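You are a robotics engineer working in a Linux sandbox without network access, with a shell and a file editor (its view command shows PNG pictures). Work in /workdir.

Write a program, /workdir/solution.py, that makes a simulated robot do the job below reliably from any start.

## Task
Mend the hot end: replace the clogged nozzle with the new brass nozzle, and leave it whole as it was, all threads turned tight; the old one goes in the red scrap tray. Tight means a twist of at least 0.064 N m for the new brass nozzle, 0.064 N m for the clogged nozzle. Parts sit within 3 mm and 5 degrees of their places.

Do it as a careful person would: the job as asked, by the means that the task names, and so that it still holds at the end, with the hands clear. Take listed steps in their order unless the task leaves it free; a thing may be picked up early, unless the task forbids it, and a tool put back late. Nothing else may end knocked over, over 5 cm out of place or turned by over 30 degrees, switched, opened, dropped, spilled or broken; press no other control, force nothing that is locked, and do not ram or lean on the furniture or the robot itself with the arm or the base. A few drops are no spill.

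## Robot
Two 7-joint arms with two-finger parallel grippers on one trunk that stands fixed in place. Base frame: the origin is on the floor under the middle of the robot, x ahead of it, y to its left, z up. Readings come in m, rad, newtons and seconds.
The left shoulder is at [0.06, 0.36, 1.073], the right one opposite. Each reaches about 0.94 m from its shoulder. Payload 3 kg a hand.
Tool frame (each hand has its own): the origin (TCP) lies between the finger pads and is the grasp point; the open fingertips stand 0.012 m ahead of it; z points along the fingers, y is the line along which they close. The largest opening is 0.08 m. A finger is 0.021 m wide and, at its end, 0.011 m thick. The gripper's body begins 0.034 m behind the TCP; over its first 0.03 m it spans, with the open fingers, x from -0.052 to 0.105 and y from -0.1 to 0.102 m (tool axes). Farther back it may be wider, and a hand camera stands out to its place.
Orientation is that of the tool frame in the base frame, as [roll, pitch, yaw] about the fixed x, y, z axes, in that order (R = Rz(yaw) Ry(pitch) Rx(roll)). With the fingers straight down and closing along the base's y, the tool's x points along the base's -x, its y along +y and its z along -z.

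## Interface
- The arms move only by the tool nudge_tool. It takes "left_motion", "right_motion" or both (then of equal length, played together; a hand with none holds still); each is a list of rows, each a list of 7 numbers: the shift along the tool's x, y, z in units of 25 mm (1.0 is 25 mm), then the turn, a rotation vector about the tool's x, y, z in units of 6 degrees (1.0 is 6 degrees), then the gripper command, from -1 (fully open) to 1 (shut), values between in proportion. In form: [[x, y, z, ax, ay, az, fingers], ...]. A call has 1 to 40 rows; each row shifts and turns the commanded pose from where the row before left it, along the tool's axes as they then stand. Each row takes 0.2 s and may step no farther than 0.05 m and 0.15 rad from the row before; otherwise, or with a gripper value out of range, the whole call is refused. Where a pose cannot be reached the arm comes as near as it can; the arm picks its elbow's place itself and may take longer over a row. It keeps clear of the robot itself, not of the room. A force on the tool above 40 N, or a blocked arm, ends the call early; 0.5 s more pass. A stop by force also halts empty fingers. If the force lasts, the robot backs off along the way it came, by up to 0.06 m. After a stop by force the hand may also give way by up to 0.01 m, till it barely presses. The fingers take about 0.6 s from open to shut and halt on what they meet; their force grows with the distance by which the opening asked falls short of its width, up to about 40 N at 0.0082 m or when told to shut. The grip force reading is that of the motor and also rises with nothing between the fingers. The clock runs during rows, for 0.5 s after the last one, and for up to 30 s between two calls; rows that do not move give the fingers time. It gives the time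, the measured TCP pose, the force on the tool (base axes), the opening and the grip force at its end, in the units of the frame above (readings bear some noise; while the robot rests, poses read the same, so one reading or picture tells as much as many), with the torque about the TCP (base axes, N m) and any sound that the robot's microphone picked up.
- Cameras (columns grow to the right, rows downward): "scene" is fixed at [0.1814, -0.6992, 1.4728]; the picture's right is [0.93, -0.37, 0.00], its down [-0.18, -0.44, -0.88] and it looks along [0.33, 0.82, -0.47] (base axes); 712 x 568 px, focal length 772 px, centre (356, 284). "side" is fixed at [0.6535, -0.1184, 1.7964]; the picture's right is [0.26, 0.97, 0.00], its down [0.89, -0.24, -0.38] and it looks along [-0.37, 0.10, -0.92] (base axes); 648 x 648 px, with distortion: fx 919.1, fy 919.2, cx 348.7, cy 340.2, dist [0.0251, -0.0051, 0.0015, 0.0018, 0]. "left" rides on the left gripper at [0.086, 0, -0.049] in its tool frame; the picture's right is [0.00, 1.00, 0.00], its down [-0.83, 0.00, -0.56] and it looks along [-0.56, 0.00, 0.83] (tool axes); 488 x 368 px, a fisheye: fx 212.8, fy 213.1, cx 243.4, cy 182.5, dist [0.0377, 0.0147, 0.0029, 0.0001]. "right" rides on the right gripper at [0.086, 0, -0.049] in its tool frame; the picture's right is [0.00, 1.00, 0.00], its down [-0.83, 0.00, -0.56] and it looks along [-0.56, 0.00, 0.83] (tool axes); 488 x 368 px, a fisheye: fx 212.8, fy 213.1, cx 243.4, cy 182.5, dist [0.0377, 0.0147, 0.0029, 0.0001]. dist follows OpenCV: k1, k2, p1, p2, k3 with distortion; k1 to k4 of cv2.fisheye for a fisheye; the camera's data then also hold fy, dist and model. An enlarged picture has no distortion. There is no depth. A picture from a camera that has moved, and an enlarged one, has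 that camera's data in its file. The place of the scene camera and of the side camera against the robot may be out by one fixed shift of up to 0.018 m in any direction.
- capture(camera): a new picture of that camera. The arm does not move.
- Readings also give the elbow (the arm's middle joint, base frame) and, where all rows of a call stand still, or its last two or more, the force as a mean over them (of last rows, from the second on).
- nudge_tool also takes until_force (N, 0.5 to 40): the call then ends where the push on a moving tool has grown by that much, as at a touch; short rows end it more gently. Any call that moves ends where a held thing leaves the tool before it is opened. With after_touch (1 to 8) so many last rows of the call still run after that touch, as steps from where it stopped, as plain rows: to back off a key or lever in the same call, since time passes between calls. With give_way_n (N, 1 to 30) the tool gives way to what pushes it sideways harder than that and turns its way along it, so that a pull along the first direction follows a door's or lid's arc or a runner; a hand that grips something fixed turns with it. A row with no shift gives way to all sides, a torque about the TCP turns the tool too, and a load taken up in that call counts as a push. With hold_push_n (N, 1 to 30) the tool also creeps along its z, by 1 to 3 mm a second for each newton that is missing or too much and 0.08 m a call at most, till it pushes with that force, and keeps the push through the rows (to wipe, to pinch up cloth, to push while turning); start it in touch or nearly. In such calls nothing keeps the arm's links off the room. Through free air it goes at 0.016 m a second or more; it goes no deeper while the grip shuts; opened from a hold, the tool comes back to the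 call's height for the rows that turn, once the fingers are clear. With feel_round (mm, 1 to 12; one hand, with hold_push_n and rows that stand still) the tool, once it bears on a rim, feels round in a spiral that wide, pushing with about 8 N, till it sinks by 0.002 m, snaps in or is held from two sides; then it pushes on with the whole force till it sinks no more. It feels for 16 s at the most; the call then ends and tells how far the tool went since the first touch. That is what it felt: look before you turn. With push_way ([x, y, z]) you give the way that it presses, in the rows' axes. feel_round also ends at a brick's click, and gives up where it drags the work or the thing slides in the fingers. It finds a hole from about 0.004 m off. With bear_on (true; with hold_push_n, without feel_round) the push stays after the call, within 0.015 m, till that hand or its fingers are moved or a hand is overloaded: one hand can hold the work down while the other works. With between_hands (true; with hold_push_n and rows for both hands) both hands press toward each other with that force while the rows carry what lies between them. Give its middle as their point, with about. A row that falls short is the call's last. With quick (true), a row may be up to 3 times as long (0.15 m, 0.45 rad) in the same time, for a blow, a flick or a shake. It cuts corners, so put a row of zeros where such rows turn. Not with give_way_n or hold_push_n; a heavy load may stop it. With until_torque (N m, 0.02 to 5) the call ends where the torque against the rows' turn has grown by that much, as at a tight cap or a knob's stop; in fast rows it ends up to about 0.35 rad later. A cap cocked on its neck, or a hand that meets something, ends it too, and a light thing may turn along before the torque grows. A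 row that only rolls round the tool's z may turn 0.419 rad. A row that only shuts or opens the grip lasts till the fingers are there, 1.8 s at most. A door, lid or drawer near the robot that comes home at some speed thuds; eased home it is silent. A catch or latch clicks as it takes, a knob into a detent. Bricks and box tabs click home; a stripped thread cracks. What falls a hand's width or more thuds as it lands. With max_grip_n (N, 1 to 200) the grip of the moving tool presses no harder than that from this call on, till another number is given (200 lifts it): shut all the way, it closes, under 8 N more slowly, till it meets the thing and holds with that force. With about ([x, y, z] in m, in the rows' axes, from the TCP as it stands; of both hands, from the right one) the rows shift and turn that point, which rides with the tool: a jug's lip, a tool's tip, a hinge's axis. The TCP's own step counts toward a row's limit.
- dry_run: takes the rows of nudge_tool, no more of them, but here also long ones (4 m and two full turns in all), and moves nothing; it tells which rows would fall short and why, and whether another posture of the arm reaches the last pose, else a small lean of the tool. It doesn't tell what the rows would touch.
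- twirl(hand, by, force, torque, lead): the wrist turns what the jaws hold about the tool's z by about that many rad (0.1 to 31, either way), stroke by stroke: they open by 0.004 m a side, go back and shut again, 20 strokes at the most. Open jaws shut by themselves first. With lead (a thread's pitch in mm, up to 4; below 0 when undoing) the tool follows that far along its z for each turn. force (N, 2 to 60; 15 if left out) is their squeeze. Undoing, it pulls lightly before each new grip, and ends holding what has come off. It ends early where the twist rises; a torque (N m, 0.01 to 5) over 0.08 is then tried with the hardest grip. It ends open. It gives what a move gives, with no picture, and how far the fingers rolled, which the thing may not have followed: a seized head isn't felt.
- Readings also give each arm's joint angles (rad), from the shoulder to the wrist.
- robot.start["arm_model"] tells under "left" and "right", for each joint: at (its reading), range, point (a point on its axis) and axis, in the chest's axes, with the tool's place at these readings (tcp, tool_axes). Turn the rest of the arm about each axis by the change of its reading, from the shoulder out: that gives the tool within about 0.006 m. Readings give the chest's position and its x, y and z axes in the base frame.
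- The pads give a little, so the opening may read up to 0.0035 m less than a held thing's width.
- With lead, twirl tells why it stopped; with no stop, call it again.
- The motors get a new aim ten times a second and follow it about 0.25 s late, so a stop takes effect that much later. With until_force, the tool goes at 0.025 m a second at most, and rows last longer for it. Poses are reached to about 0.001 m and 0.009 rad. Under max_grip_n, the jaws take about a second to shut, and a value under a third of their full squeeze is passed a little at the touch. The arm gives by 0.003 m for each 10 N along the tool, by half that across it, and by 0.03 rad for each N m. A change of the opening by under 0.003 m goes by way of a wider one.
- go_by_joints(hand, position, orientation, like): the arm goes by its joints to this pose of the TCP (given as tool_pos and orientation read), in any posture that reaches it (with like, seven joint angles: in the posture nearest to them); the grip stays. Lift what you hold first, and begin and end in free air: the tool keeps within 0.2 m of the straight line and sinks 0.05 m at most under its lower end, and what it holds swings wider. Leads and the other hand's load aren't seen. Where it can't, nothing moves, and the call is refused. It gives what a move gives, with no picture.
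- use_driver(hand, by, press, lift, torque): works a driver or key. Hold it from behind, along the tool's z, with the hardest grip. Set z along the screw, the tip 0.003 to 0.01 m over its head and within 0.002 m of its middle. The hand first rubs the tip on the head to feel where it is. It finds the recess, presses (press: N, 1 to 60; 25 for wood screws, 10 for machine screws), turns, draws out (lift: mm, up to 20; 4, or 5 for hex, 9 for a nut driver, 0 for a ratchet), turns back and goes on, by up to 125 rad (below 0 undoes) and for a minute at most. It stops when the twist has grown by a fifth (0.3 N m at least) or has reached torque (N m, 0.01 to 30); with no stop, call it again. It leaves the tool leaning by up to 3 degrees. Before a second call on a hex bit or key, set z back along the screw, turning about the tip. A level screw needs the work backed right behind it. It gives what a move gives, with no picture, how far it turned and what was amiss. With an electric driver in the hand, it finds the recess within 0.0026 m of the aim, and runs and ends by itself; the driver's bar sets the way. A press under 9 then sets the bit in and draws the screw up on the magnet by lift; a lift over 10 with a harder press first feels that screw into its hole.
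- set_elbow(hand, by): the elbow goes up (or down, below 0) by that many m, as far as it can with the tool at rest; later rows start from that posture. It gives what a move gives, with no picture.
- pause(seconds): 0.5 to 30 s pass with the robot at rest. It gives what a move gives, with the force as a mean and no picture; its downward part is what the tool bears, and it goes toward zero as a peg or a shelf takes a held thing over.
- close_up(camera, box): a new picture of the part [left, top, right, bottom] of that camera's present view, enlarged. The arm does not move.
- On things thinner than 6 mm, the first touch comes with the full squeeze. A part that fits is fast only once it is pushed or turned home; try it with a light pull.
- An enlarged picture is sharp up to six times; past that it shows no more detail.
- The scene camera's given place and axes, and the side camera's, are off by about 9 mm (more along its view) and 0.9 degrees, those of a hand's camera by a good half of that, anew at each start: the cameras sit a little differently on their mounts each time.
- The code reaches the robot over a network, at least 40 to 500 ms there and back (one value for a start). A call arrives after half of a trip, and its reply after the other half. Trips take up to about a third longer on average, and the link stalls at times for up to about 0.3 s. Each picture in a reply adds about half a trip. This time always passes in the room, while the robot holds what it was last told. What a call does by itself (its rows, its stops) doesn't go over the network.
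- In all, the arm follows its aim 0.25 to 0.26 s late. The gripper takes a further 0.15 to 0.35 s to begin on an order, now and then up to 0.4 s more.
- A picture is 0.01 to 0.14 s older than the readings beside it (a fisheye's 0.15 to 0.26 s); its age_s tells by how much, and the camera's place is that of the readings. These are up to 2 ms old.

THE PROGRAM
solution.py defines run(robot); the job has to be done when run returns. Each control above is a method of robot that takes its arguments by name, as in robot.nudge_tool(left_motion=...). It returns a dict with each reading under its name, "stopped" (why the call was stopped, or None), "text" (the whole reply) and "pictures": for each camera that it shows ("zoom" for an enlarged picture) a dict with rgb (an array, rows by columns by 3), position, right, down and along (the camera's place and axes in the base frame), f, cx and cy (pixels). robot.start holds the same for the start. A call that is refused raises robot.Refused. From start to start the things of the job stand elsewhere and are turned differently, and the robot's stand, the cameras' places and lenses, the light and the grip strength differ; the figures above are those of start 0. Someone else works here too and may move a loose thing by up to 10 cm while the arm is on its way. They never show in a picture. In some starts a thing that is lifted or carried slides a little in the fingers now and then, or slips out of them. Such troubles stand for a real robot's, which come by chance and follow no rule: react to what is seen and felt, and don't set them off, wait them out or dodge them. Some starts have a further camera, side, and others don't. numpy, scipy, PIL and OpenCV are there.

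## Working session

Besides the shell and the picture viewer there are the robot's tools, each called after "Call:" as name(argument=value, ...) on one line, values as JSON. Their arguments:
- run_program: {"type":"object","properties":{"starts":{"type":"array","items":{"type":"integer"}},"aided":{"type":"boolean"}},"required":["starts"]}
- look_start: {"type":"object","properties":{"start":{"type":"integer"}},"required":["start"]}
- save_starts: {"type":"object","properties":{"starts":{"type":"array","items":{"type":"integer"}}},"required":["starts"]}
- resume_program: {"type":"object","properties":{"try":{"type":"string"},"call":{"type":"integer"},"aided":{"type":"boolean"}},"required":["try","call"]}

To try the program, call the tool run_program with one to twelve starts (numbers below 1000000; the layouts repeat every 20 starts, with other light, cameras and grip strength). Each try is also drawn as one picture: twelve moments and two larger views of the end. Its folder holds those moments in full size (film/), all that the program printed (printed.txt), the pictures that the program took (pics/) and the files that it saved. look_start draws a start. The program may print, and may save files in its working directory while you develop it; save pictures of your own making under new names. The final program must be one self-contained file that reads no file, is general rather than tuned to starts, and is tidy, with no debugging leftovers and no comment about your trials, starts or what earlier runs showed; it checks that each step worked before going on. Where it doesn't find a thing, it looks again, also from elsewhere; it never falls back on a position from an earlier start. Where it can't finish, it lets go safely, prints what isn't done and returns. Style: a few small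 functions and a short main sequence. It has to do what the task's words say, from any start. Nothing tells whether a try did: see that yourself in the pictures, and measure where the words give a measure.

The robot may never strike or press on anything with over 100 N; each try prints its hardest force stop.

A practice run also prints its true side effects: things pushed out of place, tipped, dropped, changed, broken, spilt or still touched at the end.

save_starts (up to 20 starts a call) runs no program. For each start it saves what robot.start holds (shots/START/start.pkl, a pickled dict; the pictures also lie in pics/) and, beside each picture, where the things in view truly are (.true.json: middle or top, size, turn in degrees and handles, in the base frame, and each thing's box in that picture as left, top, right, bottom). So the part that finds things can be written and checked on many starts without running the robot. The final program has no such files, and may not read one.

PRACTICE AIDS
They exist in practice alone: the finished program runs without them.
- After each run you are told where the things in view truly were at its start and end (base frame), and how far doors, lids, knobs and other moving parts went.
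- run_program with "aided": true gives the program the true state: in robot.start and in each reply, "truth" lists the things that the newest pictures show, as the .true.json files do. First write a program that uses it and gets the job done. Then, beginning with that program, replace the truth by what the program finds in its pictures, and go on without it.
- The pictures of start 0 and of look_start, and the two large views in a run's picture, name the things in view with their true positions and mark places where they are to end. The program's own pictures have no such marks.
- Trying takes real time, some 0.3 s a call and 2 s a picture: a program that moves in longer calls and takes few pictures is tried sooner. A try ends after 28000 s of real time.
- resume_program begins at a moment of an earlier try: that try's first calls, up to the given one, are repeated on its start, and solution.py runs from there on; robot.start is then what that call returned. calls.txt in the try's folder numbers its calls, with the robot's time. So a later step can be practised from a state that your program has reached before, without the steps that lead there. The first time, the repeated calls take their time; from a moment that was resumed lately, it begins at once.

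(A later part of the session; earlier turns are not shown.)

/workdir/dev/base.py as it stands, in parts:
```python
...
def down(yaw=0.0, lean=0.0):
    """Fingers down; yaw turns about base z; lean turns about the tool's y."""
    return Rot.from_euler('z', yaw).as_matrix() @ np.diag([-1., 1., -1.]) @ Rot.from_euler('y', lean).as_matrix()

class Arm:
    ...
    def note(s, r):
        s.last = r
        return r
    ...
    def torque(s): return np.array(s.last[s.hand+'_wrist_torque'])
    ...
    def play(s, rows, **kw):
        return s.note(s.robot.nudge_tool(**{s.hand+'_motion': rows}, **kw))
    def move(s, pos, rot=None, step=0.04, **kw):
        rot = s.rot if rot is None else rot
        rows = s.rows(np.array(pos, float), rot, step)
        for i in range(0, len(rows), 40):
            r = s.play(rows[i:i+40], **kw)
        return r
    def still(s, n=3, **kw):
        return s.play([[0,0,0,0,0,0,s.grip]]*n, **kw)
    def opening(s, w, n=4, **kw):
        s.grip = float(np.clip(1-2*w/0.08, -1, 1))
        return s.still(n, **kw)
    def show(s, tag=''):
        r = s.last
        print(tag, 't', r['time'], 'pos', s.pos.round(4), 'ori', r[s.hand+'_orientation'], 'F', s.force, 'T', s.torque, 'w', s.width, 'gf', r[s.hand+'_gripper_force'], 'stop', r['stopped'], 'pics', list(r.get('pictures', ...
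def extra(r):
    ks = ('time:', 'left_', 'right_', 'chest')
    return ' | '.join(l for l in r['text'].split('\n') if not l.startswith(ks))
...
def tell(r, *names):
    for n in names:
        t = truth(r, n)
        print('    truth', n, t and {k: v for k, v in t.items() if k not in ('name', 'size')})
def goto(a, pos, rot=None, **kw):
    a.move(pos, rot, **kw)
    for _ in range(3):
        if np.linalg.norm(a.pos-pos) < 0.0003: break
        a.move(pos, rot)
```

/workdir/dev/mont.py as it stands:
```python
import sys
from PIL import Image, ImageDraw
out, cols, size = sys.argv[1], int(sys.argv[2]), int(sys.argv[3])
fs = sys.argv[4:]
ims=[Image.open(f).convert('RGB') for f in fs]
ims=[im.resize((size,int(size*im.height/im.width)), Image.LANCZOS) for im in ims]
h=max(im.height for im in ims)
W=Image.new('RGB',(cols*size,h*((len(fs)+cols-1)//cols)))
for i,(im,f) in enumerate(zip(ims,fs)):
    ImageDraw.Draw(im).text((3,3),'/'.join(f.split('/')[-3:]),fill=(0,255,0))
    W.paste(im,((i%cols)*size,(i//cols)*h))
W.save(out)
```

View /workdir/m.png

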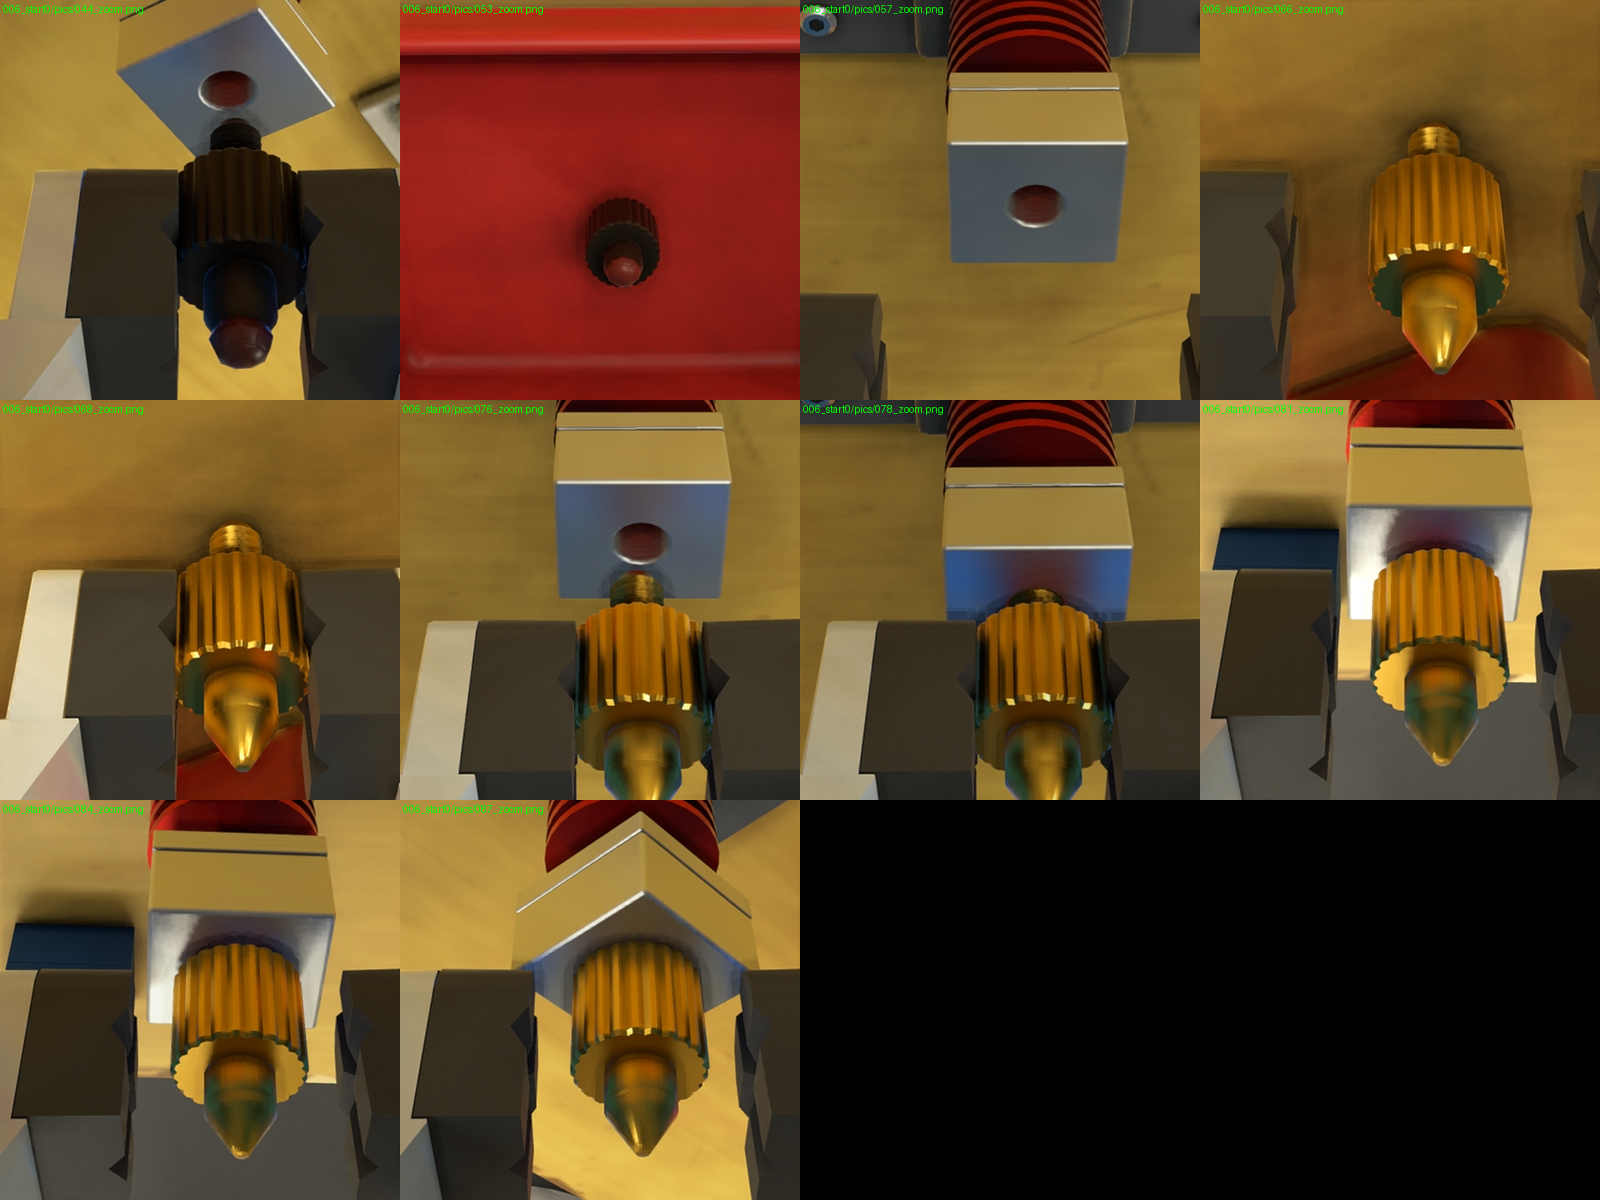

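```bash
cd /workdir && cat > dev/p6.py <<'EOF'
def tz(a, n=8):
    v = []
    for i in range(n):
        a.note(a.robot.pause(seconds=0.5)); v.append(a.torque[2])
    return np.mean(v), np.std(v)
def run(robot):
    a = Arm(robot, 'left'); a.grip = 1-2*0.022/0.08
    a.show('start'); print('zero', tz(a))
    a.opening(0.0, 4, max_grip_n=200); a.show('grip'); print('gripped', tz(a))
    for i in range(30):
        a.play([[0,0,0,0,0,(2 if i < 15 else 4)/6,1]]); e = extra(a.last)
        m = tz(a, 5)
        print(i, 'yaw', np.degrees(a.last['left_orientation'][2]).round(1), 'tz', np.round(m,3), a.force, e[50:])
        if i % 3 == 0:
            r = robot.close_up(camera='left', box=[203,215,283,295]); tell(r, 'new brass nozzle')
        if 'heard' in e: break
EOF
cat dev/base.py dev/p6.py > solution.py
```

```text
(no output)
```

Call:
resume_program(try="runs/006_start0", call=71, aided=true)

```text
start 0: the program ran to its end; ended at 531 s after 207 calls; force stops 0; side effects: he nozzle is still touched; picture: runs/007_start0/film.png
truly, at the start (base frame, m): new brass nozzle middle [0.41, -0.084, 0.913], turned -115.0 degrees; silicone sock middle [0.485, 0.01, 0.972], turned -90.0 degrees; clogged nozzle middle [0.485, 0.01, 0.976], turned -90.0 degrees; scrap top [0.485, -0.14, 0.904], turned -90.0 degrees; nozzle holder middle [0.475, 0.145, 0.907], turned -90.0 degrees; red scrap tray middle [0.485, -0.14, 0.911], turned -90.0 degrees; sanding block middle [0.685, 0.215, 0.914], turned -18.0 degrees; printed box cover middle [0.69, 0.09, 0.907], turned -99.0 degrees
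truly, at the end (base frame, m): new brass nozzle middle [0.485, 0.01, 0.976], turned -80.0 degrees; silicone sock middle [0.395, 0.039, 0.912], turned -90.0 degrees; clogged nozzle middle [0.485, -0.139, 0.917], turned 75.0 degrees; scrap top [0.485, -0.14, 0.904], turned -90.0 degrees; nozzle holder middle [0.475, 0.145, 0.907], turned -90.0 degrees; red scrap tray middle [0.485, -0.14, 0.911], turned -90.0 degrees; printed box cover middle [0.69, 0.09, 0.907], turned -99.0 degrees; sanding block middle [0.685, 0.215, 0.914], turned -18.0 degrees; peeled brim middle [0.785, 0.076, 0.9], turned 40.0 degrees; printed test pin middle [0.82, 0.185, 0.925], turned -90.0 degrees; sponge middle [0.71, 0.325, 0.916]; printed fit gauge middle [0.85, 0.25, 0.914], turned -70.0 degrees; sample tray middle [0.91, -0.09, 0.914], turned -90.0 degrees
: 0, 'foot_top_z': [0.962, 0.989]}
4 yaw 52.1 tz [0.054 0.017] [-0.6  0.6 -0.4] .094, -3.491]
5 yaw 49.9 tz [0.006 0.015] [-0.3  0.5  0. ] .094, -3.491]
6 yaw 47.8 tz [-0.004  0.016] [-0.5 -2.5  0.8] .094, -3.665]
    truth new brass nozzle {'centre': [0.485, 0.01, 0.976], 'yaw': -80.0, 'tilt': 0, 'foot_top_z': [0.962, 0.989]}
7 yaw 46.2 tz [0.07  0.024] [0.1 0.8 0.4] .094, -3.665]
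8 yaw 44.1 tz [0.08  0.011] [-1.  -0.2  0.1] .618, -3.665]
9 yaw 42.0 tz [0.104 0.022] [0.2 0.2 0.7] .92, -3.665]
    truth new brass nozzle {'centre': [0.485, 0.01, 0.976], 'yaw': -80.0, 'tilt': 0, 'foot_top_z': [0.962, 0.989]}
10 yaw 40.2 tz [0.13  0.035] [-0.2 -1.2  0.6] .92, -3.665]
11 yaw 38.0 tz [0.102 0.029] [-1.7  0.8  0.2] .92, -3.84]
12 yaw 36.1 tz [0.07  0.032] [-0.3 -0.5 -0.7] .92, -3.84]
    truth new brass nozzle {'centre': [0.485, 0.01, 0.976], 'yaw': -80.0, 'tilt': 0, 'foot_top_z': [0.962, 0.989]}
13 yaw 33.9 tz [0.044 0.015] [-2.2  2.1  1.2] .443, -3.84]
14 yaw 32.0 tz [0.086 0.019] [ 0.4 -0.1  0.4] .745, -3.84]
15 yaw 27.8 tz [0.034 0.029] [-1.7 -0.3  0.2] .745, -4.014]
    truth new brass nozzle {'centre': [0.485, 0.01, 0.976], 'yaw': -80.0, 'tilt': 0, 'foot_top_z': [0.962, 0.989]}
16 yaw 23.9 tz [0.036 0.029] [-0.6 -0.4  0.6] .269, -4.014]
17 yaw 20.1 tz [0.086 0.021] [ 0.7  0.2 -0.7] .571, -4.014]
18 yaw 16.0 tz [0.11  0.006] [ 0.6 -0.2 -0.3] .571, -4.189]
    truth new brass nozzle {'centre': [0.485, 0.01, 0.976], 'yaw': -80.0, 'tilt': 0, 'foot_top_z': [0.962, 0.989]}
19 yaw 12.2 tz [0.034 0.016] [ 1.1  0.3 -0.2] .396, -4.189]
20 yaw 7.9 tz [0.06  0.018] [-0.4 -0.2 -0.2] .396, -4.363]
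21 yaw 4.0 tz [-0.038  0.02 ] [-0.3  3.   0.9] .92, -4.363]
    truth new brass nozzle {'centre': [0.485, 0.01, 0.976], 'yaw': -80.0, 'tilt': 0, 'foot_top_z': [0.962, 0.989]}
22 yaw -0.1 tz [0.018 0.013] [ 0.2 -1.7  1.5] .222, -4.363]
23 yaw -3.8 tz [0.058 0.01 ] [-0.8 -0.5  0.5] .222, -4.538]
24 yaw -7.9 tz [0.098 0.026] [ 1.7 -1.3  0.2] .047, -4.538]
    truth new brass nozzle {'centre': [0.485, 0.01, 0.976], 'yaw': -80.0, 'tilt': 0, 'foot_top_z': [0.962, 0.989]}
25 yaw -12.0 tz [0.018 0.019] [-0.3  0.2 -0.7] .047, -4.712]
26 yaw -15.9 tz [0.058 0.023] [ 0.9 -0.1  0.8] .571, -4.712]
27 yaw -20.4 tz [-0.01   0.014] [ 2.4 -1.1 -0.5] .873, -4.712]
    truth new brass nozzle {'centre': [0.485, 0.01, 0.976], 'yaw': -80.0, 'tilt': 0, 'foot_top_z': [0.962, 0.989]}
28 yaw -24.2 tz [0.058 0.013] [0.  0.6 0.1] .873, -4.887]
29 yaw -28.0 tz [0.112 0.021] [ 0.5  0.6 -0.7] .698, -4.887]
```

```bash
cd /workdir; tail -3 runs/006_start0/calls.txt; d=$(ls -d runs/* | tail -1); cat $d/printed.txt | cut -c1-300
```

```text
69 279.3 s close_up
70 315.3 s twirl
71 315.4 s close_up
start t 313.8 pos [0.485  0.01   0.9834] ori [-3.133, -0.008, 1.082] F [-0.1 -0.4  0.1] T [-0.04  0.02  0.02] w 0.0215 gf 0.0 stop None pics ['zoom']
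zero (np.float64(-0.00125), np.float64(0.024206145913796356))
grip t 324.6 pos [0.485  0.01   0.9835] ori [-3.133, -0.008, 1.082] F [-0.4 -0.1 -0.7] T [0.   0.02 0.01] w 0.0122 gf 40.4 stop None pics []
gripped (np.float64(0.0037500000000000007), np.float64(0.014086784586980807))
0 yaw 59.9 tz [0.064 0.019] [ 0.5 -0.1  0.3] .269, -3.316]
    truth new brass nozzle {'centre': [0.485, 0.01, 0.976], 'yaw': -76.0, 'tilt': 0, 'foot_top_z': [0.962, 0.989]}
1 yaw 57.9 tz [0.068 0.025] [-1.3 -0.1  0.1] .269, -3.491]
2 yaw 56.0 tz [0.056 0.02 ] [ 0.  -0.2  0.3] .269, -3.491]
3 yaw 54.0 tz [0.092 0.035] [0.5 0.  0. ] .793, -3.491]
    truth new brass nozzle {'centre': [0.485, 0.01, 0.976], 'yaw': -80.0, 'tilt': 0, 'foot_top_z': [0.962, 0.989]}
4 yaw 52.1 tz [0.054 0.017] [-0.6  0.6 -0.4] .094, -3.491]
5 yaw 49.9 tz [0.006 0.015] [-0.3  0.5  0. ] .094, -3.491]
6 yaw 47.8 tz [-0.004  0.016] [-0.5 -2.5  0.8] .094, -3.665]
    truth new brass nozzle {'centre': [0.485, 0.01, 0.976], 'yaw': -80.0, 'tilt': 0, 'foot_top_z': [0.962, 0.989]}
7 yaw 46.2 tz [0.07  0.024] [0.1 0.8 0.4] .094, -3.665]
8 yaw 44.1 tz [0.08  0.011] [-1.  -0.2  0.1] .618, -3.665]
9 yaw 42.0 tz [0.104 0.022] [0.2 0.2 0.7] .92, -3.665]
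    truth new brass nozzle {'centre': [0.485, 0.01, 0.976], 'yaw': -80.0, 'tilt': 0, 'foot_top_z': [0.962, 0.989]}
10 yaw 40.2 tz [0.13  0.035] [-0.2 -1.2  0.6] .92, -3.665]
11 yaw 38.0 tz [0.102 0.029] [-1.7  0.8  0.2] .92, -3.84]
12 yaw 36.1 tz [0.07  0.032] [-0.3 -0.5 -0.7] .92, -3.84]
    truth new brass nozzle {'centre': [0.485, 0.01, 0.976], 'yaw': -80.0, 'tilt': 0, 'foot_top_z': [0.962, 0.989]}
13 yaw 33.9 tz [0.044 0.015] [-2.2  2.1  1.2] .443, -3.84]
14 yaw 32.0 tz [0.086 0.019] [ 0.4 -0.1  0.4] .745, -3.84]
15 yaw 27.8 tz [0.034 0.029] [-1.7 -0.3  0.2] .745, -4.014]
    truth new brass nozzle {'centre': [0.485, 0.01, 0.976], 'yaw': -80.0, 'tilt': 0, 'foot_top_z': [0.962, 0.989]}
16 yaw 23.9 tz [0.036 0.029] [-0.6 -0.4  0.6] .269, -4.014]
17 yaw 20.1 tz [0.086 0.021] [ 0.7  0.2 -0.7] .571, -4.014]
18 yaw 16.0 tz [0.11  0.006] [ 0.6 -0.2 -0.3] .571, -4.189]
    truth new brass nozzle {'centre': [0.485, 0.01, 0.976], 'yaw': -80.0, 'tilt': 0, 'foot_top_z': [0.962, 0.989]}
19 yaw 12.2 tz [0.034 0.016] [ 1.1  0.3 -0.2] .396, -4.189]
20 yaw 7.9 tz [0.06  0.018] [-0.4 -0.2 -0.2] .396, -4.363]
21 yaw 4.0 tz [-0.038  0.02 ] [-0.3  3.   0.9] .92, -4.363]
    truth new brass nozzle {'centre': [0.485, 0.01, 0.976], 'yaw': -80.0, 'tilt': 0, 'foot_top_z': [0.962, 0.989]}
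22 yaw -0.1 tz [0.018 0.013] [ 0.2 -1.7  1.5] .222, -4.363]
23 yaw -3.8 tz [0.058 0.01 ] [-0.8 -0.5  0.5] .222, -4.538]
24 yaw -7.9 tz [0.098 0.026] [ 1.7 -1.3  0.2] .047, -4.538]
    truth new brass nozzle {'centre': [0.485, 0.01, 0.976], 'yaw': -80.0, 'tilt': 0, 'foot_top_z': [0.962, 0.989]}
25 yaw -12.0 tz [0.018 0.019] [-0.3  0.2 -0.7] .047, -4.712]
26 yaw -15.9 tz [0.058 0.023] [ 0.9 -0.1  0.8] .571, -4.712]
27 yaw -20.4 tz [-0.01   0.014] [ 2.4 -1.1 -0.5] .873, -4.712]
    truth new brass nozzle {'centre': [0.485, 0.01, 0.976], 'yaw': -80.0, 'tilt': 0, 'foot_top_z': [0.962, 0.989]}
28 yaw -24.2 tz [0.058 0.013] [0.  0.6 0.1] .873, -4.887]
29 yaw -28.0 tz [0.112 0.021] [ 0.5  0.6 -0.7] .698, -4.887]
```

```bash
cd /workdir && cat > dev/p7.py <<'EOF'
def run(robot):
    a = Arm(robot, 'left'); a.grip = 1-2*0.022/0.08
    def look():
        r = robot.close_up(camera='left', box=[203,215,283,295]); tell(r, 'new brass nozzle')
    look()
    for tq in (0.07, 0.09, 0.11, 0.13, 0.16, 0.2, 0.25, 0.3, 0.4, 0.6):
        a.note(robot.twirl(hand='left', by=1.5, force=40, lead=1.0, torque=tq)); a.show(f'twirl {tq}'); print(extra(a.last))
        look()
EOF
cat dev/base.py dev/p7.py > solution.py
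```

```text
(no output)
```

Call:
resume_program(try="runs/006_start0", call=71, aided=true)

```text
start 0: the program ran to its end; ended at 457 s after 21 calls; force stops 0; side effects: none; picture: runs/008_start0/film.png
truly, at the start (base frame, m): new brass nozzle middle [0.41, -0.084, 0.913], turned -115.0 degrees; silicone sock middle [0.485, 0.01, 0.972], turned -90.0 degrees; clogged nozzle middle [0.485, 0.01, 0.976], turned -90.0 degrees; scrap top [0.485, -0.14, 0.904], turned -90.0 degrees; nozzle holder middle [0.475, 0.145, 0.907], turned -90.0 degrees; red scrap tray middle [0.485, -0.14, 0.911], turned -90.0 degrees; sanding block middle [0.685, 0.215, 0.914], turned -18.0 degrees; printed box cover middle [0.69, 0.09, 0.907], turned -99.0 degrees
truly, at the end (base frame, m): new brass nozzle middle [0.485, 0.01, 0.976], turned -80.0 degrees; silicone sock middle [0.395, 0.039, 0.912], turned -90.0 degrees; clogged nozzle middle [0.485, -0.139, 0.917], turned 75.0 degrees; scrap top [0.485, -0.14, 0.904], turned -90.0 degrees; nozzle holder middle [0.475, 0.145, 0.907], turned -90.0 degrees; red scrap tray middle [0.485, -0.14, 0.911], turned -90.0 degrees; printed box cover middle [0.69, 0.09, 0.907], turned -99.0 degrees; sanding block middle [0.685, 0.215, 0.914], turned -18.0 degrees; peeled brim middle [0.785, 0.076, 0.9], turned 40.0 degrees; printed test pin middle [0.82, 0.185, 0.925], turned -90.0 degrees; sponge middle [0.71, 0.325, 0.916]; printed fit gauge middle [0.85, 0.25, 0.914], turned -70.0 degrees; sample tray middle [0.91, -0.09, 0.914], turned -90.0 degrees
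 {'centre': [0.485, 0.01, 0.976], 'yaw': -78.0, 'tilt': 0, 'foot_top_z': [0.962, 0.989]}
twirl 0.13 t 363.1 pos [0.4849 0.0099 0.9833] ori [-3.14, -0.011, 0.737] F [ 0.5 -0.8  0.3] T [ 0.01 -0.02  0.  ] w 0.0205 gf 0.0 stop the twist at the wrist rose to the torque asked for pics []
fingers rolled: 0.035 | strokes: 2 | stopped: the twist at the wrist rose to the torque asked for
    truth new brass nozzle {'centre': [0.485, 0.01, 0.976], 'yaw': -78.0, 'tilt': 0, 'foot_top_z': [0.962, 0.989]}
twirl 0.16 t 377.0 pos [0.4845 0.0098 0.9834] ori [-3.142, -0.012, 0.353] F [ 0.4  0.7 -0.6] T [-0.01 -0.01  0.03] w 0.0215 gf 0.1 stop the twist at the wrist rose to the torque asked for pics []
fingers rolled: 0.349 | strokes: 2 | stopped: the twist at the wrist rose to the torque asked for
    truth new brass nozzle {'centre': [0.485, 0.01, 0.976], 'yaw': -80.0, 'tilt': 0, 'foot_top_z': [0.962, 0.989]}
twirl 0.2 t 390.7 pos [0.4844 0.0101 0.9833] ori [3.141, -0.014, -0.11] F [0.3 0.7 0.6] T [-0.01  0.   -0.03] w 0.0215 gf 0.0 stop the twist at the wrist rose to the torque asked for pics []
fingers rolled: 0.279 | strokes: 2 | stopped: the twist at the wrist rose to the torque asked for
    truth new brass nozzle {'centre': [0.485, 0.01, 0.976], 'yaw': -80.0, 'tilt': 0, 'foot_top_z': [0.962, 0.989]}
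twirl 0.25 t 406.6 pos [0.4848 0.0101 0.9834] ori [-3.138, -0.016, -0.558] F [0.6 0.6 0.8] T [ 0.01 -0.02  0.01] w 0.0214 gf 0.1 stop None pics []
fingers rolled: 1.501 | strokes: 2
    truth new brass nozzle {'centre': [0.485, 0.01, 0.976], 'yaw': -80.0, 'tilt': 0, 'foot_top_z': [0.962, 0.989]}
twirl 0.3 t 428.9 pos [0.4847 0.0101 0.9835] ori [3.137, -0.019, 0.037] F [-0.2 -0.2 -0.5] T [ 0.02 -0.04  0.01] w 0.0204 gf 0.0 stop None pics []
fingers rolled: 1.501 | strokes: 2
    truth new brass nozzle {'centre': [0.485, 0.01, 0.976], 'yaw': -80.0, 'tilt': 0, 'foot_top_z': [0.962, 0.989]}
twirl 0.4 t 443.0 pos [0.4847 0.0103 0.9837] ori [-3.14, -0.016, -0.416] F [ 0.2 -0.2  0.3] T [ 0.01  0.03 -0.02] w 0.0216 gf 0.0 stop None pics []
fingers rolled: 1.501 | strokes: 2
    truth new brass nozzle {'centre': [0.485, 0.01, 0.976], 'yaw': -80.0, 'tilt': 0, 'foot_top_z': [0.962, 0.989]}
twirl 0.6 t 456.5 pos [0.4846 0.0105 0.9836] ori [-3.14, -0.014, -0.862] F [ 0.  -0.8 -0.2] T [-0.01 -0.02 -0.01] w 0.0216 gf 0.1 stop None pics []
fingers rolled: 1.501 | strokes: 2
    truth new brass nozzle {'centre': [0.485, 0.01, 0.976], 'yaw': -80.0, 'tilt': 0, 'foot_top_z': [0.962, 0.989]}
```

```bash
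cd /workdir; d=$(ls -d runs/* | tail -1); cat $d/printed.txt | cut -c1-300 | head -22
```

```text
    truth new brass nozzle {'centre': [0.485, 0.01, 0.976], 'yaw': -74.0, 'tilt': 0, 'foot_top_z': [0.962, 0.989]}
twirl 0.07 t 326.2 pos [0.485  0.0099 0.9835] ori [-3.134, -0.009, 1.063] F [ 0.7  0.1 -0.1] T [ 0.03  0.03 -0.04] w 0.0212 gf 0.0 stop the twist at the wrist rose to the torque asked for pics []
fingers rolled: 0.017 | strokes: 2 | stopped: the twist at the wrist rose to the torque asked for
    truth new brass nozzle {'centre': [0.485, 0.01, 0.976], 'yaw': -76.0, 'tilt': 0, 'foot_top_z': [0.962, 0.989]}
twirl 0.09 t 338.6 pos [0.4849 0.0098 0.9834] ori [-3.135, -0.009, 1.039] F [ 0.5 -0.7  1.2] T [-0.04  0.01  0.04] w 0.0212 gf 0.1 stop the twist at the wrist rose to the torque asked for pics []
fingers rolled: 0.017 | strokes: 2 | stopped: the twist at the wrist rose to the torque asked for
    truth new brass nozzle {'centre': [0.485, 0.01, 0.976], 'yaw': -76.0, 'tilt': 0, 'foot_top_z': [0.962, 0.989]}
twirl 0.11 t 350.7 pos [0.4846 0.0094 0.9834] ori [-3.136, -0.009, 0.946] F [ 0.  -0.1  0. ] T [ 0.03  0.01 -0.01] w 0.0212 gf 0.0 stop the twist at the wrist rose to the torque asked for pics []
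fingers rolled: 0.035 | strokes: 2 | stopped: the twist at the wrist rose to the torque asked for
    truth new brass nozzle {'centre': [0.485, 0.01, 0.976], 'yaw': -78.0, 'tilt': 0, 'foot_top_z': [0.962, 0.989]}
twirl 0.13 t 363.1 pos [0.4849 0.0099 0.9833] ori [-3.14, -0.011, 0.737] F [ 0.5 -0.8  0.3] T [ 0.01 -0.02  0.  ] w 0.0205 gf 0.0 stop the twist at the wrist rose to the torque asked for pics []
fingers rolled: 0.035 | strokes: 2 | stopped: the twist at the wrist rose to the torque asked for
    truth new brass nozzle {'centre': [0.485, 0.01, 0.976], 'yaw': -78.0, 'tilt': 0, 'foot_top_z': [0.962, 0.989]}
twirl 0.16 t 377.0 pos [0.4845 0.0098 0.9834] ori [-3.142, -0.012, 0.353] F [ 0.4  0.7 -0.6] T [-0.01 -0.01  0.03] w 0.0215 gf 0.1 stop the twist at the wrist rose to the torque asked for pics []
fingers rolled: 0.349 | strokes: 2 | stopped: the twist at the wrist rose to the torque asked for
    truth new brass nozzle {'centre': [0.485, 0.01, 0.976], 'yaw': -80.0, 'tilt': 0, 'foot_top_z': [0.962, 0.989]}
twirl 0.2 t 390.7 pos [0.4844 0.0101 0.9833] ori [3.141, -0.014, -0.11] F [0.3 0.7 0.6] T [-0.01  0.   -0.03] w 0.0215 gf 0.0 stop the twist at the wrist rose to the torque asked for pics []
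fingers rolled: 0.279 | strokes: 2 | stopped: the twist at the wrist rose to the torque asked for
    truth new brass nozzle {'centre': [0.485, 0.01, 0.976], 'yaw': -80.0, 'tilt': 0, 'foot_top_z': [0.962, 0.989]}
twirl 0.25 t 406.6 pos [0.4848 0.0101 0.9834] ori [-3.138, -0.016, -0.558] F [0.6 0.6 0.8] T [ 0.01 -0.02  0.01] w 0.0214 gf 0.1 stop None pics []
fingers rolled: 1.501 | strokes: 2
    truth new brass nozzle {'centre': [0.485, 0.01, 0.976], 'yaw': -80.0, 'tilt': 0, 'foot_top_z': [0.962, 0.989]}
```

```bash
cd /workdir && cat > dev/p8.py <<'EOF'
def run(robot):
    a = Arm(robot, 'left'); a.grip = 1-2*0.03/0.08
    H = np.array([0.485, 0.01, 0]); P = np.array([0.395, 0.039, 0])
    a.still(3); a.move(H+[0,0,1.04]); a.opening(0.045); a.move(P+[0,0,1.04], down())
    a.move(P+[0,0,0.95], down()); goto(a, P+[0,0,0.919], down()); a.show('at sock')
    a.opening(0.0, 4, max_grip_n=15); a.show('grip'); print(extra(a.last))
    a.move(P+[0,0,1.03], down()); a.move(H+[0,0,1.03], down())
    print(a.last['truth'])
    p0 = a.pos; c = np.zeros(3)
    rng = np.random.default_rng(0)
    for d in [(0,0,0),(0,0,0)]+[(0.3,0,0)]*5+[(-0.3,0,0)]*5+[(0,0.3,0)]*5+[(0,-0.3,0)]*5+[(0,0,-2)]*4+[(0,0,2)]*4+[(0,0,0)]*2:
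        c += d
        v = down().T @ np.array(d)/25
        a.play([[*v,0,0,0,1]]); print(c.round(1), ((a.pos-p0)*1000).round(1), a.last['left_orientation'])
    goto(a, H+[0,0,1.012], down()); a.show('over')
    r = robot.close_up(camera='left', box=[183,185,303,305]); tell(r, 'silicone sock')
    a.move(H+[0,0,0.975], down(), until_force=3); a.show('on'); print(extra(a.last))
    r = robot.close_up(camera='left', box=[183,185,303,305]); tell(r, 'silicone sock')
    for i in range(3):
        a.move(a.pos-[0,0,0.004], down(), until_force=8); a.show('push'); print(extra(a.last))
        r = robot.close_up(camera='left', box=[183,185,303,305]); tell(r, 'silicone sock')
    a.opening(0.045); a.show('open'); print(extra(a.last))
    r = robot.close_up(camera='left', box=[183,185,303,305]); tell(r, 'silicone sock')
    a.move(H+[0,0,1.1], down())
    b = Arm(robot, 'right'); b.last = a.last
    b.move([0.485,-0.25,1.2], down(np.pi/2*0.0)); b.show('right')
    a.last = b.last
    for yaw in (0.37-np.pi/2+np.pi/2-0.75, -0.38-np.pi/2):
        a.move(H+[0,0,1.1], down(yaw)); a.show('pose')
        r = robot.close_up(camera='scene', box=[220,0,560,300])
EOF
cat dev/base.py dev/p8.py > solution.py
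```

```text
(no output)
```

Call:
resume_program(try="runs/006_start0", call=71, aided=true)

```text
start 0: the program ran to its end; ended at 379 s after 65 calls; force stops 0; side effects: none; picture: runs/009_start0/film.png
truly, at the start (base frame, m): new brass nozzle middle [0.41, -0.084, 0.913], turned -115.0 degrees; silicone sock middle [0.485, 0.01, 0.972], turned -90.0 degrees; clogged nozzle middle [0.485, 0.01, 0.976], turned -90.0 degrees; scrap top [0.485, -0.14, 0.904], turned -90.0 degrees; nozzle holder middle [0.475, 0.145, 0.907], turned -90.0 degrees; red scrap tray middle [0.485, -0.14, 0.911], turned -90.0 degrees; sanding block middle [0.685, 0.215, 0.914], turned -18.0 degrees; printed box cover middle [0.69, 0.09, 0.907], turned -99.0 degrees
truly, at the end (base frame, m): new brass nozzle middle [0.485, 0.01, 0.976], turned -74.0 degrees; silicone sock middle [0.488, 0.01, 0.981], turned -90.0 degrees; clogged nozzle middle [0.485, -0.139, 0.917], turned 75.0 degrees; scrap top [0.485, -0.14, 0.904], turned -90.0 degrees; nozzle holder middle [0.475, 0.145, 0.907], turned -90.0 degrees; red scrap tray middle [0.485, -0.14, 0.911], turned -90.0 degrees; printed box cover middle [0.69, 0.09, 0.907], turned -99.0 degrees; sanding block middle [0.685, 0.215, 0.914], turned -18.0 degrees; peeled brim middle [0.785, 0.076, 0.9], turned 40.0 degrees; printed test pin middle [0.82, 0.185, 0.925], turned -90.0 degrees; sponge middle [0.71, 0.325, 0.916]
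d): the force on the tool changed by as much as was asked; the commanded pose now lies on the row's line, as far along as the tool got pics []
left joints allow a turn about the tool's z of: [4.887, -1.222] | stopped in row 1 (left hand): the force on the tool changed by as much as was asked; the commanded pose now lies on the row's line, as far along as the tool got
    truth silicone sock {'centre': [0.486, 0.01, 0.983], 'yaw': -90.0, 'tilt': 0, 'foot_top_z': [0.971, 0.995]}
push t 367.5 pos [0.4852 0.0098 0.9893] ori [3.14, 0.002, -3.14] F [-0.9 -0.4  0.1] T [0.   0.01 0.04] w 0.0258 gf 12.5 stop stopped in row 1 (left hand): the force on the tool changed by as much as was asked; the commanded pose now lies on the row's line, as far along as the tool got pics []
left joints allow a turn about the tool's z of: [4.887, -1.222] | stopped in row 1 (left hand): the force on the tool changed by as much as was asked; the commanded pose now lies on the row's line, as far along as the tool got
    truth silicone sock {'centre': [0.486, 0.01, 0.983], 'yaw': -90.0, 'tilt': 0, 'foot_top_z': [0.971, 0.995]}
push t 368.9 pos [0.4852 0.0097 0.9893] ori [3.14, 0.002, -3.14] F [ 0.1  0.4 -0.1] T [ 0.03 -0.01  0.02] w 0.0258 gf 12.5 stop stopped in row 1 (left hand): the force on the tool changed by as much as was asked; the commanded pose now lies on the row's line, as far along as the tool got pics []
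left joints allow a turn about the tool's z of: [4.887, -1.222] | stopped in row 1 (left hand): the force on the tool changed by as much as was asked; the commanded pose now lies on the row's line, as far along as the tool got
    truth silicone sock {'centre': [0.486, 0.01, 0.983], 'yaw': -90.0, 'tilt': 0, 'foot_top_z': [0.971, 0.995]}
open t 370.9 pos [0.4855 0.0104 0.9892] ori [3.14, 0.003, -3.14] F [ 0.3 -1.1 -1. ] T [ 0.   -0.02  0.02] w 0.0449 gf 0.0 stop None pics []
left joints allow a turn about the tool's z of: [4.887, -1.222]
    truth silicone sock {'centre': [0.488, 0.01, 0.981], 'yaw': -90.0, 'tilt': 16, 'foot_top_z': [0.966, 0.996]}
right t 373.6 pos [ 0.4847 -0.2516  1.2008] ori [-3.14, 0.003, -3.142] F [ 0.2 -0.1  0.3] T [-0.03  0.01  0.  ] w 0.0799 gf 0.0 stop None pics []
pose t 374.9 pos [0.4849 0.01   1.0998] ori [-3.135, -0.002, 2.756] F [-0.2 -0.4 -0.2] T [-0.02 -0.02  0.  ] w 0.0449 gf 0.0 stop None pics []
pose t 378.3 pos [0.4851 0.0094 1.0997] ori [-3.138, -0.002, 1.188] F [-0.6  0.3 -1.4] T [-0.01  0.01  0.01] w 0.0449 gf 0.1 stop None pics []
```

```bash
cd /workdir; d=$(ls -d runs/* | tail -1); cat $d/printed.txt | cut -c1-300 | head -60; python3 dev/mont.py m.png 4 480 $(ls $d/pics/*zoom.png | tail -8)
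```

```text
at sock t 326.7 pos [0.3942 0.0383 0.9192] ori [-3.142, -0.002, 3.138] F [ 0.3 -0.6  0.6] T [-0.01  0.02 -0.01] w 0.0448 gf 0.0 stop None pics []
grip t 329.7 pos [0.3945 0.0384 0.9185] ori [-3.138, 0.005, -3.138] F [ 0.7  0.3 -0.6] T [ 0.01 -0.01 -0.02] w 0.0258 gf 12.8 stop None pics []
left joints allow a turn about the tool's z of: [4.363, -1.222]
[{'name': 'new brass nozzle', 'centre': [0.485, 0.01, 0.976], 'size': [0.014, 0.014, 0.027], 'yaw': -74.0, 'tilt': 0, 'foot_top_z': [0.962, 0.989]}, {'name': 'silicone sock', 'centre': [0.487, 0.009, 1.024], 'size': [0.026, 0.026, 0.024], 'yaw': -90.0, 'tilt': 0, 'foot_top_z': [1.012, 1.036]}, {'nam
[0. 0. 0.] [-0.3 -0.1 -0.3] [3.14, 0.003, 3.135]
[0. 0. 0.] [-0.3 -0.1 -0.3] [3.14, 0.003, 3.135]
[0.3 0.  0. ] [-0.3 -0.1 -0.3] [3.14, 0.003, 3.135]
[0.6 0.  0. ] [-0.3 -0.1 -0.4] [3.14, 0.003, 3.135]
[0.9 0.  0. ] [-0.3 -0.1 -0.4] [3.14, 0.003, 3.135]
[1.2 0.  0. ] [ 0.1  0.8 -0.6] [3.14, 0.003, 3.135]
[1.5 0.  0. ] [0.3 0.9 0.6] [3.14, 0.003, 3.135]
[1.2 0.  0. ] [0.2 0.9 0.5] [3.14, 0.003, 3.135]
[0.9 0.  0. ] [0.2 0.9 0.5] [3.14, 0.003, 3.135]
[0.6 0.  0. ] [0.2 0.9 0.5] [3.14, 0.003, 3.135]
[0.3 0.  0. ] [-0.8  1.   0.4] [3.141, 0.003, 3.135]
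[-0.  0.  0.] [-0.8  1.   0.3] [3.14, 0.003, 3.135]
[-0.   0.3  0. ] [-0.8  1.1  0.3] [3.14, 0.003, 3.135]
[-0.   0.6  0. ] [-0.8  1.   0.3] [3.14, 0.003, 3.135]
[-0.   0.9  0. ] [-1.8  1.7  0.7] [3.14, 0.003, 3.135]
[-0.   1.2  0. ] [-1.8  1.6  0.6] [3.14, 0.003, 3.135]
[-0.   1.5  0. ] [-1.3  2.4  0.3] [3.14, 0.003, 3.135]
[-0.   1.2  0. ] [-1.3  2.4  0.4] [3.14, 0.003, 3.135]
[-0.   0.9  0. ] [-1.8  1.5  0.5] [3.14, 0.003, 3.135]
[-0.   0.6  0. ] [-1.7  1.6  0.5] [3.14, 0.003, 3.135]
[-0.   0.3  0. ] [-1.7  1.6  0.5] [3.14, 0.003, 3.135]
[-0. -0.  0.] [-1.   0.2  0.1] [3.14, 0.003, 3.135]
[-0. -0. -2.] [-1.7  0.4 -1.1] [3.141, 0.003, 3.135]
[-0. -0. -4.] [-1.6  0.6 -3.9] [3.14, 0.002, 3.135]
[-0. -0. -6.] [-1.6  0.6 -5.4] [3.14, 0.003, 3.135]
[-0. -0. -8.] [-1.6  0.7 -7.8] [3.14, 0.003, 3.135]
[-0. -0. -6.] [-1.6  0.5 -6. ] [3.14, 0.003, 3.135]
[-0. -0. -4.] [-1.5  0.8 -3.6] [3.141, 0.003, 3.135]
[-0. -0. -2.] [-1.5  0.6 -1.9] [3.141, 0.003, 3.135]
[-0. -0.  0.] [-1.4  0.8  0.6] [3.14, 0.003, 3.135]
[-0. -0.  0.] [-1.4  0.8  0.4] [3.14, 0.003, 3.135]
[-0. -0.  0.] [-1.4  0.9  0.4] [3.14, 0.003, 3.135]
over t 362.7 pos [0.4847 0.0093 1.012 ] ori [3.14, 0.004, 3.134] F [0.7 0.2 0.4] T [-0.01  0.    0.  ] w 0.0258 gf 12.7 stop None pics []
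    truth silicone sock {'centre': [0.486, 0.009, 1.006], 'yaw': -90.0, 'tilt': 0, 'foot_top_z': [0.994, 1.018]}
on t 364.8 pos [0.4853 0.0099 0.9893] ori [3.14, 0.002, -3.14] F [ 1.5  1.1 -0.3] T [ 0.    0.02 -0.01] w 0.0258 gf 12.3 stop stopped in row 1 (left hand): the force on the tool changed by as much as was asked; the commanded pose now lies on the row's line, as far along as the tool got pics []
left joints allow a turn about the tool's z of: [4.887, -1.222] | stopped in row 1 (left hand): the force on the tool changed by as much as was asked; the commanded pose now lies on the row's line, as far along as the tool got
    truth silicone sock {'centre': [0.486, 0.01, 0.983], 'yaw': -90.0, 'tilt': 0, 'foot_top_z': [0.971, 0.995]}
push t 366.1 pos [0.4853 0.0098 0.9893] ori [3.14, 0.002, -3.14] F [ 0.  -0.2  0.9] T [ 0.   -0.02  0.01] w 0.0258 gf 12.5 stop stopped in row 1 (left hand): the force on the tool changed by as much as was asked; the commanded pose now lies on the row's line, as far along as the tool got pics []
left joints allow a turn about the tool's z of: [4.887, -1.222] | stopped in row 1 (left hand): the force on the tool changed by as much as was asked; the commanded pose now lies on the row's line, as far along as the tool got
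    truth silicone sock {'centre': [0.486, 0.01, 0.983], 'yaw': -90.0, 'tilt': 0, 'foot_top_z': [0.971, 0.995]}
push t 367.5 pos [0.4852 0.0098 0.9893] ori [3.14, 0.002, -3.14] F [-0.9 -0.4  0.1] T [0.   0.01 0.04] w 0.0258 gf 12.5 stop stopped in row 1 (left hand): the force on the tool changed by as much as was asked; the commanded pose now lies on the row's line, as far along as the tool got pics []
left joints allow a turn about the tool's z of: [4.887, -1.222] | stopped in row 1 (left hand): the force on the tool changed by as much as was asked; the commanded pose now lies on the row's line, as far along as the tool got
    truth silicone sock {'centre': [0.486, 0.01, 0.983], 'yaw': -90.0, 'tilt': 0, 'foot_top_z': [0.971, 0.995]}
push t 368.9 pos [0.4852 0.0097 0.9893] ori [3.14, 0.002, -3.14] F [ 0.1  0.4 -0.1] T [ 0.03 -0.01  0.02] w 0.0258 gf 12.5 stop stopped in row 1 (left hand): the force on the tool changed by as much as was asked; the commanded pose now lies on the row's line, as far along as the tool got pics []
left joints allow a turn about the tool's z of: [4.887, -1.222] | stopped in row 1 (left hand): the force on the tool changed by as much as was asked; the commanded pose now lies on the row's line, as far along as the tool got
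    truth silicone sock {'centre': [0.486, 0.01, 0.983], 'yaw': -90.0, 'tilt': 0, 'foot_top_z': [0.971, 0.995]}
open t 370.9 pos [0.4855 0.0104 0.9892] ori [3.14, 0.003, -3.14] F [ 0.3 -1.1 -1. ] T [ 0.   -0.02  0.02] w 0.0449 gf 0.0 stop None pics []
left joints allow a turn about the tool's z of: [4.887, -1.222]
    truth silicone sock {'centre': [0.488, 0.01, 0.981], 'yaw': -90.0, 'tilt': 16, 'foot_top_z': [0.966, 0.996]}
right t 373.6 pos [ 0.4847 -0.2516  1.2008] ori [-3.14, 0.003, -3.142] F [ 0.2 -0.1  0.3] T [-0.03  0.01  0.  ] w 0.0799 gf 0.0 stop None pics []
pose t 374.9 pos [0.4849 0.01   1.0998] ori [-3.135, -0.002, 2.756] F [-0.2 -0.4 -0.2] T [-0.02 -0.02  0.  ] w 0.0449 gf 0.0 stop None pics []
pose t 378.3 pos [0.4851 0.0094 1.0997] ori [-3.138, -0.002, 1.188] F [-0.6  0.3 -1.4] T [-0.01  0.01  0.01] w 0.0449 gf 0.1 stop None pics []
```

View /workdir/m.png

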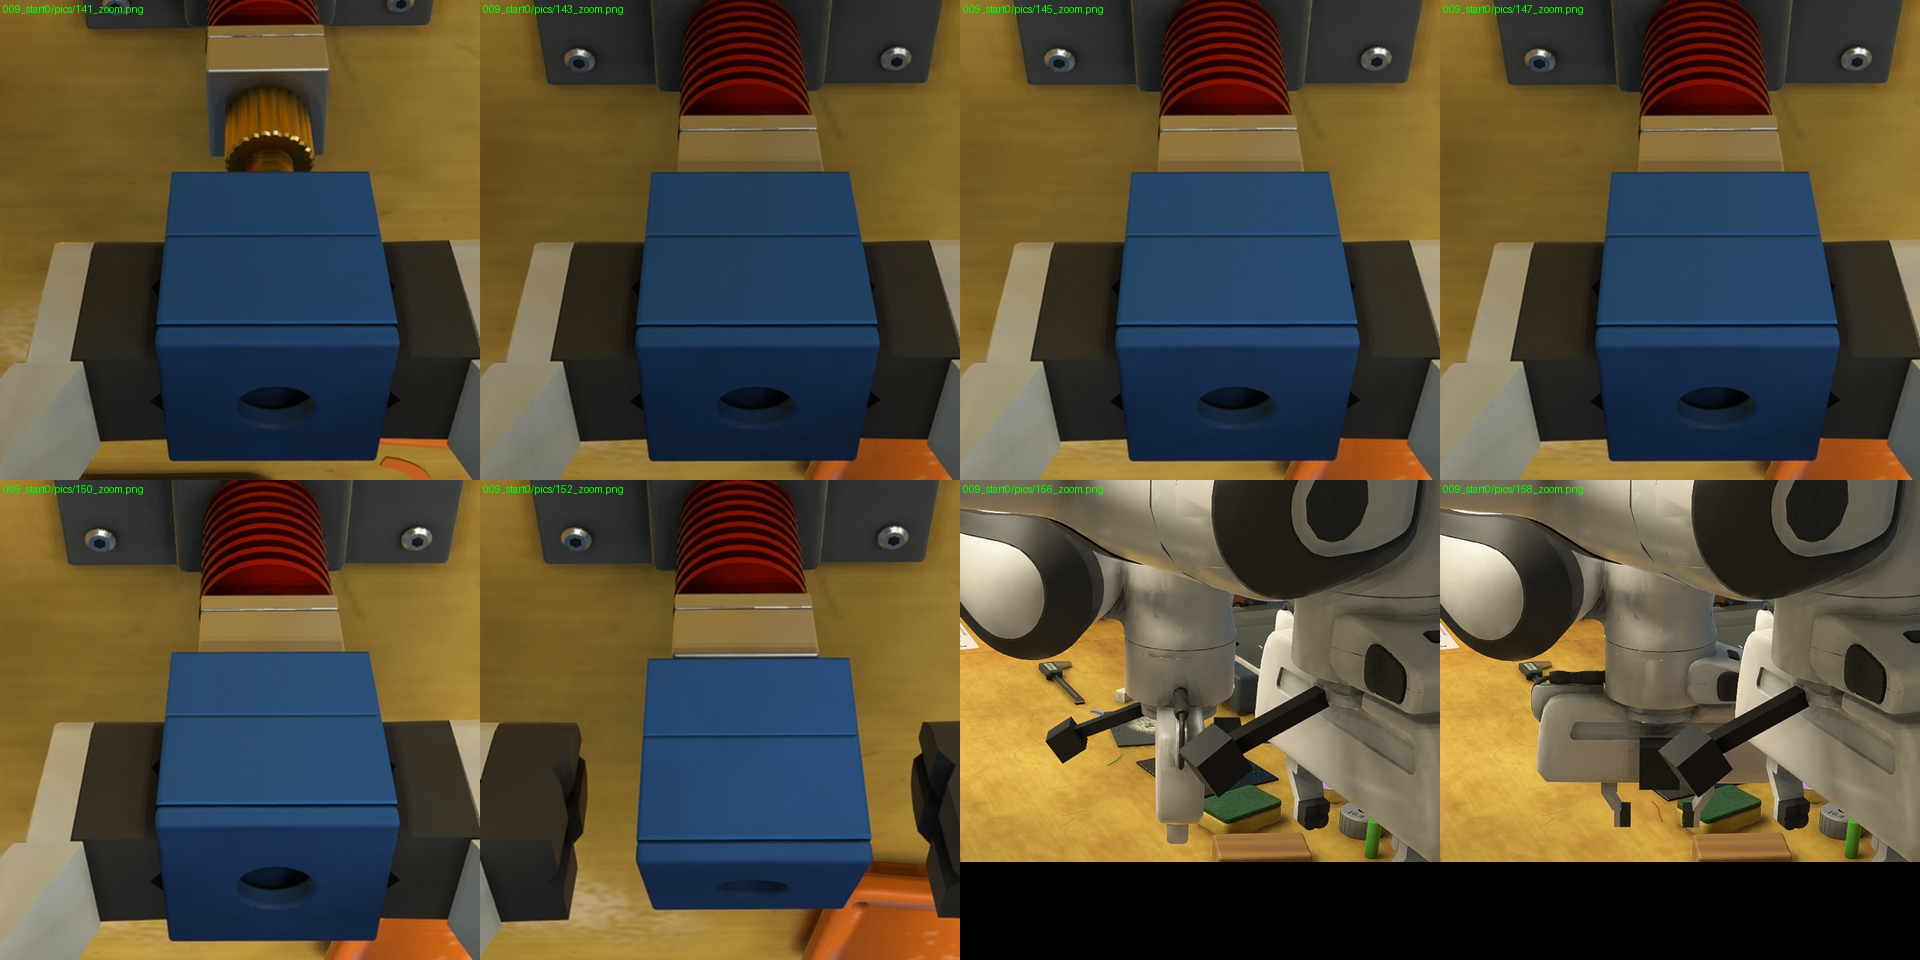

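```bash
cd /workdir && grep -n close_up runs/009_start0/calls.txt | tail -9; cat > dev/p9.py <<'EOF'
def run(robot):
    a = Arm(robot, 'left'); a.grip = 1.0
    H = np.array([0.484, 0.01, 0])
    a.still(3, max_grip_n=25)
    for off in [(0,0),(0.001,0),(-0.001,0),(0,0.001),(0,-0.001),(0.0015,0.0015),(-0.002,0.001)]:
        o = np.array([*off, 0])
        a.move(H+o+[0,0,1.005], down()); 
        a.move(H+o+[0,0,0.992], down()); a.show(f'--- {off}'); tell(a.last, 'silicone sock')
        a.still(5, hold_push_n=10, feel_round=3); a.show('felt'); print(extra(a.last)); tell(a.last, 'silicone sock')
        a.move(a.pos+[0,0,0.006], until_force=2); a.show('pull'); print(extra(a.last)); tell(a.last, 'silicone sock')
        a.move(a.pos+[0,0,0.012]); print(extra(a.last))
EOF
cat dev/base.py dev/p9.py > solution.py
```

```text
71:71 313.8 s close_up
120:120 362.8 s close_up
122:122 364.9 s close_up
124:124 366.2 s close_up
126:126 367.6 s close_up
128:128 369.0 s close_up
130:130 371.1 s close_up
134:134 375.0 s close_up
136:136 378.4 s close_up
```

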